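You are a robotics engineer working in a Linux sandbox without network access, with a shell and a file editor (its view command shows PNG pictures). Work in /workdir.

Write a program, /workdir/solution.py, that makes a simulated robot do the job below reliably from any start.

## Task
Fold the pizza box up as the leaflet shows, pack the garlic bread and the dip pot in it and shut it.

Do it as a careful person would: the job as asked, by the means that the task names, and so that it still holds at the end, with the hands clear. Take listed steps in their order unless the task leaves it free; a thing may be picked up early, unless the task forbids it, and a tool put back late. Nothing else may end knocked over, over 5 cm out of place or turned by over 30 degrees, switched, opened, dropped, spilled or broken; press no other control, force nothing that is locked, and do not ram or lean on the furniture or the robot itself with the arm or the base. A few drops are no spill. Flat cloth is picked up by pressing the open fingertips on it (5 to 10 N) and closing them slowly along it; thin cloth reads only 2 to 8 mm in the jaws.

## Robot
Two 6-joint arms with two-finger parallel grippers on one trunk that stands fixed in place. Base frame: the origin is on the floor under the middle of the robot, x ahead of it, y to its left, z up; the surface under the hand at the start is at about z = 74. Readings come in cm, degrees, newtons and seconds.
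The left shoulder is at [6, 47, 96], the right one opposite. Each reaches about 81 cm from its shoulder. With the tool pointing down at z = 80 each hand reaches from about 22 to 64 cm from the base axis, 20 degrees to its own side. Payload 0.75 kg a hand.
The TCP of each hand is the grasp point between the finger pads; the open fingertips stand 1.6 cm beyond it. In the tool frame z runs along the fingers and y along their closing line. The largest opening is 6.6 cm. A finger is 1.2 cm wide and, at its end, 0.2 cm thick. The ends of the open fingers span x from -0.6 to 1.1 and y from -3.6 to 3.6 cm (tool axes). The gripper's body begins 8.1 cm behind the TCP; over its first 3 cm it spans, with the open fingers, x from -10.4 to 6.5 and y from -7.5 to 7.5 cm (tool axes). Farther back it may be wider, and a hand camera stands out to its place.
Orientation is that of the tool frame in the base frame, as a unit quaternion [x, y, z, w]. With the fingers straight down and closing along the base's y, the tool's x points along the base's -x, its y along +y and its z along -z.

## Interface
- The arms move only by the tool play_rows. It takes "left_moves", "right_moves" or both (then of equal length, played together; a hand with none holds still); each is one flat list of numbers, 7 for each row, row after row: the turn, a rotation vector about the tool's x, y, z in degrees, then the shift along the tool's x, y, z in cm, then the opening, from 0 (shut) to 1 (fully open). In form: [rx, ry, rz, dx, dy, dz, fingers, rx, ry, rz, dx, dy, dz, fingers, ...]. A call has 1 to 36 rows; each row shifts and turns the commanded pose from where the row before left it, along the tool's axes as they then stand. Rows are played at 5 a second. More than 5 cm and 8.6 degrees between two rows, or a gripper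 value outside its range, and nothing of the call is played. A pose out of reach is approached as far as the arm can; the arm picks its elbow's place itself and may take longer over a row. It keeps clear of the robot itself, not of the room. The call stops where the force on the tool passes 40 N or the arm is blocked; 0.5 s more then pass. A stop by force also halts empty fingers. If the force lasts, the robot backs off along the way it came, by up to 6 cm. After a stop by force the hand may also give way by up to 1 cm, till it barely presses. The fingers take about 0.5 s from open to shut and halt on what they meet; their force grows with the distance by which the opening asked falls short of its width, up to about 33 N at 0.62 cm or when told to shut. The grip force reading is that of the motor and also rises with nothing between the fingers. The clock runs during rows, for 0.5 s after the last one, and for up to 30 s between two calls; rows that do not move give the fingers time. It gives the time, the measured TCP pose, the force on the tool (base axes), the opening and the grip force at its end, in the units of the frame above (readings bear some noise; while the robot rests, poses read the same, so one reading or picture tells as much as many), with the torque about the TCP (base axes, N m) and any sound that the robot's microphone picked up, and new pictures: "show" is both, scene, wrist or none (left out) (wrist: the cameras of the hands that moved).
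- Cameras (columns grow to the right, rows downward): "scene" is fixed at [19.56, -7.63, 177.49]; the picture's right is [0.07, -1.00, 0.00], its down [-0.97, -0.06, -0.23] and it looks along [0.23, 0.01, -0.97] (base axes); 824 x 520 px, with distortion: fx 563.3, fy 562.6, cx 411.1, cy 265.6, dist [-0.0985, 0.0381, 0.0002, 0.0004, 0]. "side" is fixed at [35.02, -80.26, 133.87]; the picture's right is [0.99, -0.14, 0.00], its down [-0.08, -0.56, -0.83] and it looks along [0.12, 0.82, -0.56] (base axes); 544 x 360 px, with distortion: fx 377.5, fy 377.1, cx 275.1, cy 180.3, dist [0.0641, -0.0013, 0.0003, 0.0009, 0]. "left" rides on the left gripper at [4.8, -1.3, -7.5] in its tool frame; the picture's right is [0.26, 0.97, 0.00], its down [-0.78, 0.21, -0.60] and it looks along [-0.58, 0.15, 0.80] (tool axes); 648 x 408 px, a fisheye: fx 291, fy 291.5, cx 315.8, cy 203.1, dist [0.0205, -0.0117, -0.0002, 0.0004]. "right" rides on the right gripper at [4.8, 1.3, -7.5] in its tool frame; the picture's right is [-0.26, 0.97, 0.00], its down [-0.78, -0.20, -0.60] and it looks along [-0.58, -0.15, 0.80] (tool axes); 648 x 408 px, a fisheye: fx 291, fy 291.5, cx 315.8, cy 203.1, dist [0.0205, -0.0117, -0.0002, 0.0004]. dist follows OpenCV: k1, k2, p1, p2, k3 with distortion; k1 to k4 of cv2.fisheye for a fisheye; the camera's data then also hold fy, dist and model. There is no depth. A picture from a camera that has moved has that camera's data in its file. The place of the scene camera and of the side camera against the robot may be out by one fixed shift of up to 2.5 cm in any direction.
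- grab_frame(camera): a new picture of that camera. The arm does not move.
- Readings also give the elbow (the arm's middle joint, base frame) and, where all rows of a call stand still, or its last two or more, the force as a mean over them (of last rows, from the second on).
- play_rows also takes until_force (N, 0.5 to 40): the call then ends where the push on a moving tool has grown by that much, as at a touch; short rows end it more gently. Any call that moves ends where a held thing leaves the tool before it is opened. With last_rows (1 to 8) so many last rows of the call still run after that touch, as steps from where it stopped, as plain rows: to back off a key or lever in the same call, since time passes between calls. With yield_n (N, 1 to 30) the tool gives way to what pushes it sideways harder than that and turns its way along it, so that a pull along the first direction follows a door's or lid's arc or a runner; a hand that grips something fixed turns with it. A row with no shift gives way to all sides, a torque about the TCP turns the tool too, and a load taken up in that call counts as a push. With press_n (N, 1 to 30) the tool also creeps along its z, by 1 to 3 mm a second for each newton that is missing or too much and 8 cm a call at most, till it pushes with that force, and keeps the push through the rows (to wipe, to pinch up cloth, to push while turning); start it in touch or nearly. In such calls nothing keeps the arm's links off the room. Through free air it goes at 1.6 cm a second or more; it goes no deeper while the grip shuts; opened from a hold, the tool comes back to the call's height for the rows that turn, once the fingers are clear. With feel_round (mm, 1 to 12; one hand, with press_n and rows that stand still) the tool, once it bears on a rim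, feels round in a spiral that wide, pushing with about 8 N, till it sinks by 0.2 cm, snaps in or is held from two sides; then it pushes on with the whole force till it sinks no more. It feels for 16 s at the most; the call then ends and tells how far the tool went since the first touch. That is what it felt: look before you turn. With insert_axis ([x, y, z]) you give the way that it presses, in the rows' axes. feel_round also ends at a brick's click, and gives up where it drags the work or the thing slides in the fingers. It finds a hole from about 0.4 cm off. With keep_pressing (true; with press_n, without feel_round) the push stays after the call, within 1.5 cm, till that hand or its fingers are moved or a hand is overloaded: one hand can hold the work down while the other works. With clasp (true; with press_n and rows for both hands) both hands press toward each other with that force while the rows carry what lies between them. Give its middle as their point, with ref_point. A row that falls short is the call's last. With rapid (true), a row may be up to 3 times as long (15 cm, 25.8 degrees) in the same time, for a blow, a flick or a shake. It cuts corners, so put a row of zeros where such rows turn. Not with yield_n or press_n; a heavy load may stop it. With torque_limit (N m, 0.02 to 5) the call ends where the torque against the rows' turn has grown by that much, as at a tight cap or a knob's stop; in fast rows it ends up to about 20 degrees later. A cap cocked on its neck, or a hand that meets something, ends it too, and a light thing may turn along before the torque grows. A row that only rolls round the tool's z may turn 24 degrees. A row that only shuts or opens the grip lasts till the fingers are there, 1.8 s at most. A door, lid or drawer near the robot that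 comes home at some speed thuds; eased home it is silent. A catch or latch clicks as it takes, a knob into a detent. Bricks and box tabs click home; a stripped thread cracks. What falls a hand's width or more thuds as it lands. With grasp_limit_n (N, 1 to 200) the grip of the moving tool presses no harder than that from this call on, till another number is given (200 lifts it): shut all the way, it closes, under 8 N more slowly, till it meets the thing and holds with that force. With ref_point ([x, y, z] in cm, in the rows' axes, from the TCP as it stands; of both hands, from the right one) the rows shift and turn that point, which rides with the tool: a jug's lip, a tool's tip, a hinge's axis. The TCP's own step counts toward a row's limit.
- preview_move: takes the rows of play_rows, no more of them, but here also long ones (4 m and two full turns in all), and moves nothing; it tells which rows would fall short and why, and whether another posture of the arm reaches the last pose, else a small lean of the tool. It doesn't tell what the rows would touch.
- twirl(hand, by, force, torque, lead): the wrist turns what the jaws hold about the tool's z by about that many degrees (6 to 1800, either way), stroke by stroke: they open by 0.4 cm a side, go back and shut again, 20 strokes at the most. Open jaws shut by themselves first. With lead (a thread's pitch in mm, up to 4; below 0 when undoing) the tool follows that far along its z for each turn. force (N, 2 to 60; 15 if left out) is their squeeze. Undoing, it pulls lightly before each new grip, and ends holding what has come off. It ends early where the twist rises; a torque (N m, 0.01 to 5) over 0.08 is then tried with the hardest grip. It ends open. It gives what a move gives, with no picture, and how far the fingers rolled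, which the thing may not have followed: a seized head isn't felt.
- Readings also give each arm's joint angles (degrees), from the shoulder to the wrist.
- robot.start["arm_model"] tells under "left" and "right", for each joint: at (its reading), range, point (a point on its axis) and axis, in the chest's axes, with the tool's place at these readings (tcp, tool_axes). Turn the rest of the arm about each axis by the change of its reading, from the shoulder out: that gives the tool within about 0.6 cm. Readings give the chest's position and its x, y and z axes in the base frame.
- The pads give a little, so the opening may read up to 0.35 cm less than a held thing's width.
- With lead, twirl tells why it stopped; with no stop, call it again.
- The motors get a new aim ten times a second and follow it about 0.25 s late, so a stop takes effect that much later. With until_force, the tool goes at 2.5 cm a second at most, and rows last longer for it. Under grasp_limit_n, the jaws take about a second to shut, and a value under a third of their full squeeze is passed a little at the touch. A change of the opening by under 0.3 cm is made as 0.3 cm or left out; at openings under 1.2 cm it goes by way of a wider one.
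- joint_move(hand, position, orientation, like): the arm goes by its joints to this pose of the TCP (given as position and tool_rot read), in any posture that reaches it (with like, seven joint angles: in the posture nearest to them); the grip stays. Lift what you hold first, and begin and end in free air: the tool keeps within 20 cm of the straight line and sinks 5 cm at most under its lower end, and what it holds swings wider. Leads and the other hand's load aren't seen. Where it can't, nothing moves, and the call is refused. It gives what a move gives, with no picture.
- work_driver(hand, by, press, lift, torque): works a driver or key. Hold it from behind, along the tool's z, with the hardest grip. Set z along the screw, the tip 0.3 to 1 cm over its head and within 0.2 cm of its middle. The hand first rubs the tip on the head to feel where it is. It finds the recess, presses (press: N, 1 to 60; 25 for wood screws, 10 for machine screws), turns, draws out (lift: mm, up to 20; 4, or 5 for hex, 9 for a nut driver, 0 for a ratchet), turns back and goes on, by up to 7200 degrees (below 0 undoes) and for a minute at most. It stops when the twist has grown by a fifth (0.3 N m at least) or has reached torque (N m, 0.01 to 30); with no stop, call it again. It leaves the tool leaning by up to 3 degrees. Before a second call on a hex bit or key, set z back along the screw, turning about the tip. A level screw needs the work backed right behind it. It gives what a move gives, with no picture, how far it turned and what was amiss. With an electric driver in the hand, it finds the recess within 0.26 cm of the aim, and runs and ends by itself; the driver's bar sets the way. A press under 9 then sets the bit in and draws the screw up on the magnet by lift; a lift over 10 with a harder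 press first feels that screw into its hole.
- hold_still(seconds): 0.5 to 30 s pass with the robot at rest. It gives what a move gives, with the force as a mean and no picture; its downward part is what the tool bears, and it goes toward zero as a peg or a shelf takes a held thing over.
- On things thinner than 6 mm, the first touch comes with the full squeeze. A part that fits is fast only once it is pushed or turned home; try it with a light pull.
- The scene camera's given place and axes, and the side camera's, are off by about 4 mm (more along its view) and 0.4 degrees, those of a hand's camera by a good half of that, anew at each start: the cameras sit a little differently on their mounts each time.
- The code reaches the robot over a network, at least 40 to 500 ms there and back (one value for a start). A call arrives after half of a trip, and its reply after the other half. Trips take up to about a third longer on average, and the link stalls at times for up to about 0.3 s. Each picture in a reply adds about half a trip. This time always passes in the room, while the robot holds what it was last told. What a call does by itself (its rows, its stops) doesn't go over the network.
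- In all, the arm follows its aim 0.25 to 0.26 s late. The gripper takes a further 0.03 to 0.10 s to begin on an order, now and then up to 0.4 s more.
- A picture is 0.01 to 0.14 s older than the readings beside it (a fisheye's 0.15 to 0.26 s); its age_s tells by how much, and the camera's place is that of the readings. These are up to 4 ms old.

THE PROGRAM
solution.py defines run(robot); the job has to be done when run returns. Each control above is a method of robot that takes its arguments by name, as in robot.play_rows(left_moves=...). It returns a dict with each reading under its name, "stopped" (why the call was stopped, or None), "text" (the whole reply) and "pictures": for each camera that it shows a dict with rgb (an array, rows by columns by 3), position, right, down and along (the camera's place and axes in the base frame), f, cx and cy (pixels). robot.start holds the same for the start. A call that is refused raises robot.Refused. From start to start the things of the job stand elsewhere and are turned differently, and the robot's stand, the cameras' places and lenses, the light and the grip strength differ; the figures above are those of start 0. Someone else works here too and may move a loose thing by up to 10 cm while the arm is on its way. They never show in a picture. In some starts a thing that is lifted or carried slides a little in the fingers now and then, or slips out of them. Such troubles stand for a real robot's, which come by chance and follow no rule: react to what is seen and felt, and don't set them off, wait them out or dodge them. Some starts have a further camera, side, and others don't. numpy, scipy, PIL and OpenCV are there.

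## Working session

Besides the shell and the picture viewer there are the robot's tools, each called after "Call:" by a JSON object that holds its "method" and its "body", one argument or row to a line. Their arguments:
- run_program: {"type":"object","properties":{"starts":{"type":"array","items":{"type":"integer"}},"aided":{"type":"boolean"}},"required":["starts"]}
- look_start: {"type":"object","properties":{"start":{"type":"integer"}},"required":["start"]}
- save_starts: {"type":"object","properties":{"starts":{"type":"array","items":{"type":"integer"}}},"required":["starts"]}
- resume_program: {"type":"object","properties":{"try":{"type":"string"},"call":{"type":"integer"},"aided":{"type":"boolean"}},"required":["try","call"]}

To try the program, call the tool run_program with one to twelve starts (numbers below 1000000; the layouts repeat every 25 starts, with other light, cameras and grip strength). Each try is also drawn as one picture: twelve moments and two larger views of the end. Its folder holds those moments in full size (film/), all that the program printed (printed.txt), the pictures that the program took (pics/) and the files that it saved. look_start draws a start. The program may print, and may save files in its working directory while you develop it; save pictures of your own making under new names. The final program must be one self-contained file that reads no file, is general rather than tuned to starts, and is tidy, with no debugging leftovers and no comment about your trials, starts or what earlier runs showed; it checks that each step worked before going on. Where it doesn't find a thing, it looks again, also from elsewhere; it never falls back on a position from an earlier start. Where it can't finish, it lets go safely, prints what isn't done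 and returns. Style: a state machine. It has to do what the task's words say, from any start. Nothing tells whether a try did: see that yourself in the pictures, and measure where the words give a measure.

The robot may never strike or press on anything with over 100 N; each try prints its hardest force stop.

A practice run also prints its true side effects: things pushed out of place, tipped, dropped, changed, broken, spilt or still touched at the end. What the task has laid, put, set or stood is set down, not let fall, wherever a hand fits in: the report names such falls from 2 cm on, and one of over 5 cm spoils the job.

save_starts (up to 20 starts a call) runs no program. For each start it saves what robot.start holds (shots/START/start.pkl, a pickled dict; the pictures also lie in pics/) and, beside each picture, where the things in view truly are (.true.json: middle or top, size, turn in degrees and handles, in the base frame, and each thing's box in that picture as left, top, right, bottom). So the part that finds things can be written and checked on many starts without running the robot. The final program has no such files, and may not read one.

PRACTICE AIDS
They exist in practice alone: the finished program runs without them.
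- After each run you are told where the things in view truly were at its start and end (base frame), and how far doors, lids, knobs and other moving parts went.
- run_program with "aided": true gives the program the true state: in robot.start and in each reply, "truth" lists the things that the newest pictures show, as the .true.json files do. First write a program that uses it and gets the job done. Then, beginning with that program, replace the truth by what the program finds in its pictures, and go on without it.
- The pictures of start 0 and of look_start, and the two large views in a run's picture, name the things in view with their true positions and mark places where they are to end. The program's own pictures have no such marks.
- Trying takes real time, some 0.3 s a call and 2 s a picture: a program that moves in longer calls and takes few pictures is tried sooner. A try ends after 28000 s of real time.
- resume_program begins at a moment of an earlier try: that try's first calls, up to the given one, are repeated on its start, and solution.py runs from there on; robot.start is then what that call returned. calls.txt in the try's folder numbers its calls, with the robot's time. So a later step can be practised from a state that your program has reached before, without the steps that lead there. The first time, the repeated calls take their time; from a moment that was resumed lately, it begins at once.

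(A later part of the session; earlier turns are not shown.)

```bash
cd /workdir; ls; wc -l src/* dev/*; cat mk.sh
```

```text
__pycache__
common.py
dev
fit9.pkl
ld.py
m1.png
mk.sh
o1.py
o2.py
off.py
pics
runs
shots
solution.py
src
start0
   62 src/a_geom.py
  239 src/b_arm.py
  237 src/c_see.py
   26 dev/a3.py
   37 dev/a4.py
   33 dev/a5.py
   11 dev/al.py
    8 dev/e1.py
   19 dev/e2.py
   29 dev/e3.py
   23 dev/e4.py
   22 dev/e5.py
   17 dev/e6.py
   57 dev/f0.py
   66 dev/f1.py
   56 dev/fit0.py
   51 dev/g0.py
   60 dev/g1.py
   51 dev/g2.py
   45 dev/g3.py
   42 dev/g4.py
  124 dev/lib.py
   54 dev/tools.py
   21 dev/x1.py
   21 dev/x10.py
   18 dev/x11.py
   11 dev/x12.py
   22 dev/x13.py
   17 dev/x14.py
   14 dev/x15.py
   12 dev/x16.py
   25 dev/x17.py
   19 dev/x2.py
   21 dev/x3.py
   17 dev/x4.py
   27 dev/x5.py
   26 dev/x6.py
   14 dev/x7.py
   14 dev/x8.py
   22 dev/x9.py
 1690 total
#!/bin/bash
cd /workdir; cat src/[a-c]_*.py dev/tools.py dev/e4.py "$@" > solution.py; python3 -m py_compile solution.py
```

```bash
cd /workdir; cat src/a_geom.py src/b_arm.py
```

```text
"""Folds the pizza box, packs the garlic bread and the dip pot in it and shuts it.

Lengths are in cm, angles in degrees, forces in N.
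"""
import re

import cv2
import numpy as np
from scipy.ndimage import map_coordinates
from scipy.optimize import least_squares
from scipy.spatial.transform import Rotation

X, Y, Z = np.eye(3)
HANDS = ("left", "right")
TABLE = 74.0
OPENING = 6.6
TIP = np.array([0.36, 0.0, 1.69])    # middle of the fingers' ends, in tool axes
TIP_HALF_WIDTH = 0.52


class Failed(Exception):
    """A step could not be done."""


# ---------------------------------------------------------------- geometry

def unit(v):
    v = np.asarray(v, float)
    return v / np.linalg.norm(v)


def cross(a, b):
    return np.array([a[1] * b[2] - a[2] * b[1], a[2] * b[0] - a[0] * b[2], a[0] * b[1] - a[1] * b[0]])


def turn(vector):
    """Rotation matrix of a rotation vector."""
    return cv2.Rodrigues(np.radians(np.asarray(vector, float)))[0]


def turn_vector(matrix):
    return np.degrees(Rotation.from_matrix(matrix).as_rotvec())


def sin(angle):
    return np.sin(np.radians(angle))


def cos(angle):
    return np.cos(np.radians(angle))


def tool_axes(z, x):
    """Tool orientation with the fingers along z and the hand camera towards x."""
    z = unit(z)
    x = unit(x - np.dot(x, z) * z)
    return np.stack([x, cross(z, x), z], 1)


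DOWN = tool_axes(-Z, -X)


# ---------------------------------------------------------------- arms

JOINTS = [0, 1, 3, 4, 5, 6]                                   # the entries of a joint reading that move
STIFFNESS = np.radians([165.0, 180.0, 380.0, 42.0, 110.0, 20.0])   # N m per degree
FRICTION = np.array([0.15, 0.43, 0.40, 0.20, 0.30, 0.24])     # lag of an unloaded joint
FRICTION_PER_LOAD = np.array([0.0, 0.09, 0.0, 0.0, 0.0, 0.0])
SAG_PER_LOAD = np.array([0.0, -0.18, -0.11, -1.0, -0.4, 0.0])


class Kinematics:
    def __init__(self, model, chest):
        self.zero = np.array(model["at"])[JOINTS]
        self.points = np.array(model["point"])[JOINTS] + chest
        self.axes = np.array([unit(model["axis"][j]) for j in JOINTS])
        self.limits = np.array(model["range"])[JOINTS]
        self.tcp = np.array(model["tcp"]) + chest
        self.tool = Rotation.from_matrix(np.array(model["tool_axes"]).T).as_matrix()

    def chain(self, q):
        """TCP, tool axes, and a point and the axis of each joint."""
        R, t, points, axes = np.eye(3), np.zeros(3), [], []
        for axis, point, change in zip(self.axes, self.points, q - self.zero):
            points.append(R @ point + t)
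            axes.append(R @ axis)
            S = turn(axis * change)
            t, R = t + R @ (point - S @ point), R @ S
        return R @ self.tcp + t, R @ self.tool, np.array(points), np.array(axes)

    def pose(self, q):
        return self.chain(q)[:2]

    def solve(self, p, R, q):
        """Joint angles near q for a TCP pose, or None."""
        for _ in range(40):
            at, S, points, axes = self.chain(q)
            error = np.r_[p - at, 20 * np.radians(turn_vector(R @ S.T))]
            if np.linalg.norm(error) < 0.003:
                inside = np.all((q > self.limits[:, 0] + 1) & (q < self.limits[:, 1] - 1))
                return q if inside else None
            J = np.c_[np.cross(axes, at - points), 20 * axes].T
            step = np.degrees(np.linalg.solve(J.T @ J + 0.05 * np.eye(6), J.T @ error))
            q = q + step * min(1.0, 15 / np.abs(step).max())
        return None

    def torques(self, q, force):
        """Joint torques of the arm's own weight, and those that give a force at the fingertips."""
        p, R, points, axes = self.chain(q)
        masses = (((points[1] + points[2]) / 2, 7.8, 2), ((points[2] + points[4]) / 2, 6.9, 3), (p - 11 * R[:, 2], 8.8, 6))
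        weight = np.zeros(6)
        for place, newtons, carried in masses:
            weight[:carried] -= newtons * np.cross(axes, place - points)[:carried, 2] / 100
        return weight, np.cross(axes, p + R @ TIP - points) @ force / 100


class Pose:
    """A goal of a hand: where the middle of the fingertips is, the tool axes, the opening and the push."""

    def __init__(self, tip, R, width, force=(0, 0, 0)):
        self.tip, self.R, self.width, self.force = np.asarray(tip, float), R, width, np.asarray(force, float)

    def but(self, by=(0, 0, 0), **changes):
        fields = dict(tip=self.tip + by, R=self.R, width=self.width, force=self.force)
        return Pose(**{**fields, **changes})

    def towards(self, other, t):
        R = self.R @ turn(t * turn_vector(self.R.T @ other.R))
        return Pose(self.tip + t * (other.tip - self.tip), R, self.width + t * (other.width - self.width),
                    self.force + t * (other.force - self.force))


class Arm:
    """One arm: takes true fingertip poses and makes up for joint offsets, sag and friction."""

    def __init__(self, name, start):
        self.name = name
        self.side = 1 if name == "left" else -1
        self.kin = Kinematics(start["arm_model"][name], np.array(start["chest position"]))
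        self.offset = np.zeros(6)        # true joint angles less their readings
        self.trim = np.zeros((2, 6))     # learnt extra lag, running backwards and forwards
        self.way = np.ones(6)
        self.read(start)
        self.rest()

    def read(self, reply):
        self.q = np.array(reply[self.name + "_joint angles"])[JOINTS]
        self.width = reply[self.name + "_gripper_width"]
        self.reading = (np.array(reply[self.name + "_position"]),
                        Rotation.from_quat(reply[self.name + "_tool_rot"]).as_matrix())

    def rest(self):
        """Take the present place as goal and command."""
        self.command, self.aim, self.sent, self.goal = self.reading, self.q, self.q, self.now()

    def now(self):
        p, R = self.kin.pose(self.q + self.offset)
        return Pose(p + R @ TIP, R, self.width)

    def joints_for(self, pose, near):
        q = self.kin.solve(pose.tip - pose.R @ TIP, pose.R, near + self.offset)
        return None if q is None else q - self.offset

    def lag(self, q, way, force):
        """How far the command must lead the joints."""
        weight, push = self.kin.torques(q, force)
        friction = (FRICTION + FRICTION_PER_LOAD * np.abs(weight)) * way + (self.trim[1] - self.trim[0]) * way / 2
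        return friction + SAG_PER_LOAD * weight + self.trim.mean(0) + push / STIFFNESS

    def strained(self, q, force):
        """Joint angles with the little that a push moves them on."""
        return q + 0.25 * self.kin.torques(q, force)[1] / STIFFNESS

    def path(self, waypoints, step, swing):
        poses, last = [], self.goal
        for goal in waypoints:
            size = max(np.linalg.norm(goal.tip - last.tip) / step, np.linalg.norm(turn_vector(last.R.T @ goal.R)) / swing)
            n = max(1, int(np.ceil(size - 1e-6)))
            poses += [last.towards(goal, (i + 1) / n) for i in range(n)]
            last = goal
        return poses

    def plan(self, poses):
        """For each pose: itself, its joint angles, the joints' directions and the angles to ask for."""
        rows, q, way, turned_at = [], self.aim, self.way, self.strained(self.aim, self.goal.force)
        for pose in poses:
            q = self.joints_for(pose, q)
            if q is None:
                raise Failed(f"the {self.name} hand does not reach {np.round(pose.tip, 1)}")
            at = self.strained(q, pose.force)
            way = np.where((at - turned_at) * way < -0.08, -way, way)
            turned_at = np.where((at - turned_at) * way > 0, at, turned_at)
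            rows.append((pose, q, way, q + self.lag(q, way, pose.force)))
        return rows

    def learn(self, before):
        """After a move through free air: note how far each joint that moved has lagged."""
        moved = (self.q - before) * self.way > 0.25
        surprise = np.clip(self.sent - self.q - self.lag(self.aim, self.way, np.zeros(3)), -0.8, 0.8)
        gain = np.array([0.5, 0.8, 0.7, 0.4, 0.4, 0.4])
        for row, sign in enumerate((-1, 1)):
            self.trim[row] += moved * gain * surprise * np.where(self.way == sign, 1.0, 0.3)


class Rig:
    """Both arms and the cameras."""

    def __init__(self, robot):
        self.robot = robot
        self.arms = {name: Arm(name, robot.start) for name in HANDS}
        self.cameras = list(robot.start["pictures"])
        self.heard = ""

    def take(self, reply):
        for arm in self.arms.values():
            arm.read(reply)
        self.heard += reply["text"]
        return reply

    def jump(self, arm, pose):
        """Go by the joints; this also tells the exact commanded pose."""
        p = pose.tip - pose.R @ TIP
        self.take(self.robot.joint_move(hand=arm.name, position=p.tolist(),
                                        orientation=Rotation.from_matrix(pose.R).as_quat().tolist()))
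        arm.rest()
        arm.command, arm.goal.width = (p, pose.R), arm.width

    def move(self, paths, step=3.5, swing=7.5, free=False, **options):
        """Play the waypoints of one or both arms together. False if the robot stopped on the way."""
        plans = {arm: arm.plan(arm.path(way, step, swing)) for arm, way in paths.items()}
        return self.play(plans, free, options)

    def play(self, plans, free, options):
        count = max(len(plan) for plan in plans.values())
        rows, commands = [], {arm: arm.command for arm in plans}
        for i in range(count):
            steps = {arm: plan[min(i, len(plan) - 1)] for arm, plan in plans.items()}
            ends = {arm: arm.kin.pose(step[3]) for arm, step in steps.items()}
            shifts = {arm: ends[arm][0] - commands[arm][0] for arm in plans}
            turns = {arm: turn_vector(commands[arm][1].T @ ends[arm][1]) for arm in plans}
            parts = 1 + int(max(max(np.linalg.norm(shifts[a]) / 4.9, np.linalg.norm(turns[a]) / 8.5) for a in plans))
            for _ in range(parts):
                row = {}
                for arm, step in steps.items():
                    p, R = commands[arm]
                    opening = min(1.0, max(0.0, step[0].width / OPENING))
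                    commands[arm] = (p + shifts[arm] / parts, R @ turn(turns[arm] / parts))
                    row[arm] = ([*(turns[arm] / parts), *(R.T @ shifts[arm] / parts), opening], step, commands[arm])
                rows.append(row)
        before = {arm: arm.q for arm in plans}
        for first in range(0, len(rows), 36):
            chunk = rows[first:first + 36]
            moves = {arm.name + "_moves": [float(v) for row in chunk for v in row[arm][0]] for arm in plans}
            reply = self.take(self.robot.play_rows(**moves, **options))
            stop = reply["stopped"] and re.search(r"row (\d+)", reply["stopped"])
            last = chunk[min(int(stop.group(1)), len(chunk)) - 1] if stop else chunk[-1]
            for arm in plans:
                (arm.goal, arm.aim, arm.way, arm.sent), arm.command = last[arm][1:]
            if reply["stopped"] or "out of reach" in reply["text"]:
                self.stopped(reply["stopped"] or "out of reach")
                return False
        if free:
            for arm in plans:
                arm.learn(before[arm])
        return True

    def stopped(self, why):
        print("stopped:", why)
        if "reach" in why:
            raise Failed(why)
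        for arm in self.arms.values():
            width = arm.goal.width
            arm.rest()
            arm.goal.width = width

    def settle(self, *arms, within=0.12):
        """In free air: correct what is left of the error."""
        for _ in range(3):
            plans = {}
            for arm in arms:
                if np.linalg.norm(arm.now().tip - arm.goal.tip) > within:
                    error = arm.aim - arm.q
                    way = np.where(np.abs(error) > 0.11, np.sign(error), arm.way)
                    sent = np.where(way == arm.way, arm.sent + error * (error * way > 0.06), arm.aim + arm.lag(arm.aim, way, np.zeros(3)))
                    plans[arm] = [(arm.goal, arm.aim, way, sent)]
            if not plans:
                break
            self.play(plans, True, {})

    def press(self, arm, force):
        """Push from where the tool touches. Friction is only partly made up for: it counts toward the force stop."""
        way = 0.6 * np.sign(arm.kin.torques(arm.q, force)[1])
        goal = arm.now().but(force=force, width=arm.goal.width)
        rows = [(goal, arm.q, np.sign(way), arm.q + arm.lag(arm.q, way * k, force * k)) for k in (0.6, 1.0)]
        return self.play({arm: rows}, False, {})

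    def picture(self, camera):
        picture = self.robot.grab_frame(camera=camera)["pictures"][camera]
        return View(camera, picture, self.arms.get(camera))
```

```bash
cd /workdir; cat src/c_see.py
```

```text
# ---------------------------------------------------------------- cameras

class Camera:
    def __init__(self, data, position, axes):
        self.data, self.position, self.axes = data, position, axes

    def moved(self, shift, rotation):
        return Camera(self.data, self.position + shift, turn(rotation) @ self.axes)

    def project(self, points):
        """Pixels of points; those behind the camera land far outside the picture."""
        local = (points - self.position) @ self.axes
        x, y, z = local[..., 0], local[..., 1], local[..., 2]
        k = self.data["dist"]
        if self.data["model"] == "fisheye":
            r = np.hypot(x, y) + 1e-9
            t = np.minimum(np.arctan2(r, z), 1.6)
            s = t * t
            scale = t * (1 + s * (k[0] + s * (k[1] + s * (k[2] + s * k[3])))) / r
            a, b = x * scale, y * scale
        else:
            x, y = np.clip(x / np.maximum(z, 1e-3), -1.4, 1.4), np.clip(y / np.maximum(z, 1e-3), -1.4, 1.4)
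            s = x * x + y * y
            scale = 1 + s * (k[0] + s * (k[1] + s * k[4]))
            a = x * scale + 2 * k[2] * x * y + k[3] * (s + 2 * x * x)
            b = y * scale + k[2] * (s + 2 * y * y) + 2 * k[3] * x * y
        return np.stack([self.data["f"] * a + self.data["cx"], self.data["fy"] * b + self.data["cy"]], -1)

    def normals(self, points, tangents, outwards):
        """Pixels of points on edges, and the edges' outward normals in the picture."""
        at = self.project(points)
        t = self.project(points + 0.05 * tangents) - at
        n = np.c_[t[:, 1], -t[:, 0]] / (np.linalg.norm(t, axis=1)[:, None] + 1e-9)
        return at, n * np.where(((self.project(points + 0.05 * outwards) - at) * n).sum(1) < 0, -1, 1)[:, None]


def sample(image, pixels, outside=0.0):
    return map_coordinates(image, [pixels[..., 1], pixels[..., 0]], order=1, cval=outside)


def peaks(response, offsets):
    """Place and height of the highest point of each row, and whether it lies inside the row."""
    i, j = np.arange(len(response)), response.argmax(1)
    k = np.clip(j, 1, response.shape[1] - 2)
    a, b, c = response[i, k - 1], response[i, k], response[i, k + 1]
    fine = np.clip(0.5 * (a - c) / (a - 2 * b + c - 1e-9), -0.5, 0.5)
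    return offsets[k] + fine * (offsets[1] - offsets[0]), b, j == k


class View:
    """A picture with the pose that the robot gives for it."""

    def __init__(self, name, picture, arm):
        self.name, self.arm, self.rgb = name, arm, picture["rgb"]
        data = {key: picture[key] for key in ("f", "fy", "cx", "cy", "dist", "model")}
        axes = np.stack([picture["right"], picture["down"], picture["along"]], 1)
        self.given = Camera(data, np.array(picture["position"], float), Rotation.from_matrix(axes).as_matrix())
        if arm:
            self.q, self.width = arm.q, arm.width
            p, R = arm.kin.pose(arm.q)
            self.mount = Camera(data, (self.given.position - p) @ R, R.T @ self.given.axes)
        self.smooth = cv2.GaussianBlur(self.rgb.astype(np.float32), (0, 0), 0.8)
        self.balance(np.ones(3))

    def balance(self, grey):
        """Brightness and brownness of each pixel, given the colour of something grey."""
        self.colour = self.smooth * (grey.mean() / grey).astype(np.float32)
        self.light = self.colour.sum(2)
        self.brown = (self.colour[..., 0] - self.colour[..., 2]) / (self.light + 20)

    def camera(self, error):
        """The true camera; error is its shift and turn, followed for a hand camera by the joint offsets."""
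        if not self.arm:
            return self.given.moved(error[:3], error[3:6])
        p, R = self.arm.kin.pose(self.q + error[6:])
        mount = self.mount.moved(error[:3], error[3:6])
        return Camera(mount.data, p + R @ mount.position, R @ mount.axes)

    def table_colour(self, camera, centre):
        """Median colour of the bare table round a place."""
        x, y = np.meshgrid(np.arange(-10, 22, 1.0), np.arange(-45, 45, 1.0))
        pixels = camera.project(np.stack([centre[0] + x, centre[1] + y, np.full(x.shape, TABLE)], -1).reshape(-1, 3))
        colours = np.stack([sample(self.smooth[..., c], pixels) for c in range(3)], 1)
        light = colours.sum(1)
        if np.count_nonzero(light > 30) < 100:
            return None
        colours = colours[light > 0.55 * np.percentile(light[light > 30], 80)]
        warmth = (colours[:, 0] - colours[:, 2]) / colours.sum(1)
        return np.median(colours[warmth < np.percentile(warmth, 10) + 0.04], 0)


# ---------------------------------------------------------------- the flat blank and calibration

CARD = 0.3
HALF_OUTLINE = [(0, -19.97), (3.3, -19.97), (3.4, -20.27), (6.9, -20.27), (7.0, -19.97), (8.65, -19.97), (8.8, -15.3),
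                (9.4, -15.35), (13.0, -15.35), (13.85, -13.5), (14.04, -9.3), (14.04, 9.3), (13.85, 13.1), (13.0, 14.95),
                (9.4, 14.95), (9.0, 15.2), (10.9, 16.3), (12.84, 19.7), (12.84, 30.65), (8.8, 32.25), (8.75, 32.87),
                (8.14, 32.87), (7.24, 37.02), (0, 37.02)]
OUTLINE = np.array(HALF_OUTLINE + [(-u, v) for u, v in HALF_OUTLINE[::-1]], float)


def edge_points(polygon, spacing):
    """Points along the longer edges of an anticlockwise polygon, with their outward normals."""
    points, normals = [], []
    for a, b in zip(polygon, np.roll(polygon, -1, 0)):
        length = np.linalg.norm(b - a)
        if length > 1.5:
            d = (b - a) / length
            for s in np.arange(0.4, length - 0.39, spacing):
                points.append([*(a + s * d), 0])
                normals.append([d[1], -d[0], 0])
    return np.array(points), np.array(normals)


OUTLINE_POINTS, OUTLINE_NORMALS = edge_points(OUTLINE, 0.6)


def on_table(place, points):
    """Points of the blank in the base frame; place is its x, y and turn."""
    return points @ turn(Z * place[2]).T + [place[0], place[1], TABLE]


def table_map(view, camera, layer, cell, height=TABLE + CARD):
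    """A layer of a picture laid on the table top. Rows run along x from 0, columns along y from -80."""
    x, y = np.meshgrid(np.arange(0, 90, cell), np.arange(-80, 80, cell), indexing="ij")
    pixels = camera.project(np.stack([x, y, np.full(x.shape, height)], -1)).astype(np.float32)
    return cv2.remap(layer, pixels[..., 0], pixels[..., 1], cv2.INTER_LINEAR)


def match_blank(view, camera, turns, near=None):
    """Where the blank's shape fits the brown of a picture best: its place and the fit."""
    cell, half = 0.5, 84
    lit = view.light > 0.4 * np.percentile(view.light, 75)
    evidence = table_map(view, camera, (np.clip((view.brown - 0.1) / 0.06, -1, 1) * lit).astype(np.float32), cell)
    evidence = np.pad(evidence, half)
    if near is not None:
        i, j = int(near[0] / cell), int((near[1] + 80) / cell)
        corner = np.maximum([i - 10, j - 10], 0)
        evidence = evidence[corner[0]:i + 11 + 2 * half, corner[1]:j + 11 + 2 * half]
    else:
        corner = np.zeros(2)
    best = (-np.inf, None)
    for angle in turns:
        shape = np.zeros((2 * half + 1, 2 * half + 1), np.uint8)
        corners = OUTLINE @ turn(Z * angle)[:2, :2].T / cell + half
        cv2.fillPoly(shape, [np.round(corners[:, ::-1] * 16).astype(np.int32)], 1, shift=4)
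        pattern = 2.0 * shape.astype(np.float32) - cv2.dilate(shape, np.ones((11, 11), np.uint8))
        _, score, _, (j, i) = cv2.minMaxLoc(cv2.matchTemplate(evidence, pattern, cv2.TM_CCORR))
        if score / np.abs(pattern).sum() > best[0]:
            best = (score / np.abs(pattern).sum(), np.array([(i + corner[0]) * cell, (j + corner[1]) * cell - 80, angle]))
    return best[1], best[0]


def outline_edges(view, camera, place, reach):
    """Points of the blank's outline, with the pixels and normals of the edges found near them."""
    points, outwards = on_table(place, OUTLINE_POINTS), OUTLINE_NORMALS @ turn(Z * place[2]).T
    lift = np.outer(((camera.position - points) * outwards).sum(1) < 0, Z) * CARD
    at, n = camera.normals(points + lift, np.cross(Z, outwards), outwards)
    offsets = np.arange(-reach - 4, reach + 4.01, 0.5)
    line = at[:, None] + offsets[None, :, None] * n[:, None]
    brown, light = sample(view.brown, line), sample(view.light, line)
    response = brown[:, 5:-11] - brown[:, 11:-5]
    response[(light[:, 16:] < 0.55 * light[:, :-16]) | (brown[:, :-16] < 0.09)] = 0
    offset, height, inside = peaks(response, offsets[8:-8])
    good = inside & (height > 0.05)
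    return (OUTLINE_POINTS + lift)[good], (at + offset[:, None] * n)[good], n[good]


def edge_misfit(camera, points, pixels, normals):
    return ((camera.project(points) - pixels) * normals).sum(1)


def finger_outline(width):
    """Points, tangents and outward directions of the edges near the fingertips, in tool axes."""
    rows = []
    for s in (1, -1):
        for t in np.linspace(0.3, 2.0, 6):
            rows.append(([0.1 + 0.3 * t, s * width / 2, TIP[2]], X, Z))
            rows.append(([-0.16 - 0.2 * t, s * width / 2, 1.6 - t], [-0.2, 0, -1], -X))
            rows.append(([0.88 + 0.21 * t, s * (width / 2 + 0.15 + 0.41 * t), 1.6 - t], [0.21, s * 0.41, -1], X))
    return [np.array(column, float) for column in zip(*rows)]


def finger_edges(view, error, reach):
    points, tangents, outwards = finger_outline(view.width)
    at, n = view.mount.moved(error[:3], error[3:6]).normals(points, tangents, outwards)
    offsets = np.arange(-reach - 1, reach + 1.01, 0.25)
    light = sample(view.light, at[:, None] + offsets[None, :, None] * n[:, None])
    offset, height, good = peaks(light[:, 8:] - light[:, :-8], offsets[4:-4])
    good &= height > 25
    return points[good], (at + offset[:, None] * n)[good], n[good]


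def align_view(view, camera, place):
    """The outline's edges in one view, found by shifting and turning that view's camera alone."""
    seen, _ = match_blank(view, camera, place[2] + np.arange(-9, 9.1, 1.5), near=place)
    x = np.zeros(6)
    for reach in (16, 10, 6, 3):
        points, pixels, normals = outline_edges(view, camera.moved(x[:3], x[3:]), seen, reach)
        world = on_table(seen, points)
        x = least_squares(lambda x: np.r_[edge_misfit(camera.moved(x[:3], x[3:]), world, pixels, normals), x[:3], x[3:] / 3],
                          x, loss="cauchy", f_scale=max(0.7, reach / 6), max_nfev=15).x
    return points, pixels, normals


SPREAD = {"hand": np.r_[[0.25] * 3, [0.25] * 3, 0.6, 0.4, 0.4, 1.5, 0.8, 3.0], "fixed": np.r_[[1.5] * 3, [0.4] * 3]}


def calibrate(views, place):
    """Find the blank's place and each camera's errors together, from views of the flat blank.

    Returns the place, the errors by camera and the share of the edges that fit."""
    spread = {v.name: SPREAD["hand" if v.arm else "fixed"] for v in views}
    ends = np.cumsum([3] + [len(s) for s in spread.values()])
    slots = {name: slice(a, b) for name, a, b in zip(spread, ends, ends[1:])}
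    x = np.r_[place, np.zeros(ends[-1] - 3)]
    for reach in (None, 6, 3, 3):
        if reach:
            edges = [outline_edges(v, v.camera(x[slots[v.name]]), x[:3], reach) for v in views]
        else:
            edges = [align_view(v, v.camera(x[slots[v.name]]), place) for v in views]
        fingers = [(v, finger_edges(v, x[slots[v.name]], reach or 14)) for v in views if v.arm and v.width > 6]

        def misfit(x):
            parts = [edge_misfit(v.camera(x[slots[v.name]]), on_table(x[:3], e[0]), *e[1:]) for v, e in zip(views, edges)]
            parts += [edge_misfit(v.mount.moved(*x[slots[v.name]][:6].reshape(2, 3)), *e) for v, e in fingers]
            return np.concatenate(parts)

        def cost(x):
            e, scale = misfit(x), 1.0 if reach else 3.0
            soft = np.sign(e) * scale * np.sqrt(np.log1p((e / scale) ** 2))
            return np.r_[soft / 3, x[3:] / np.concatenate(list(spread.values()))]

        x = least_squares(cost, x, max_nfev=12).x
    return x[:3], {name: x[slot] for name, slot in slots.items()}, np.mean(np.abs(misfit(x)) < 1.2)
```

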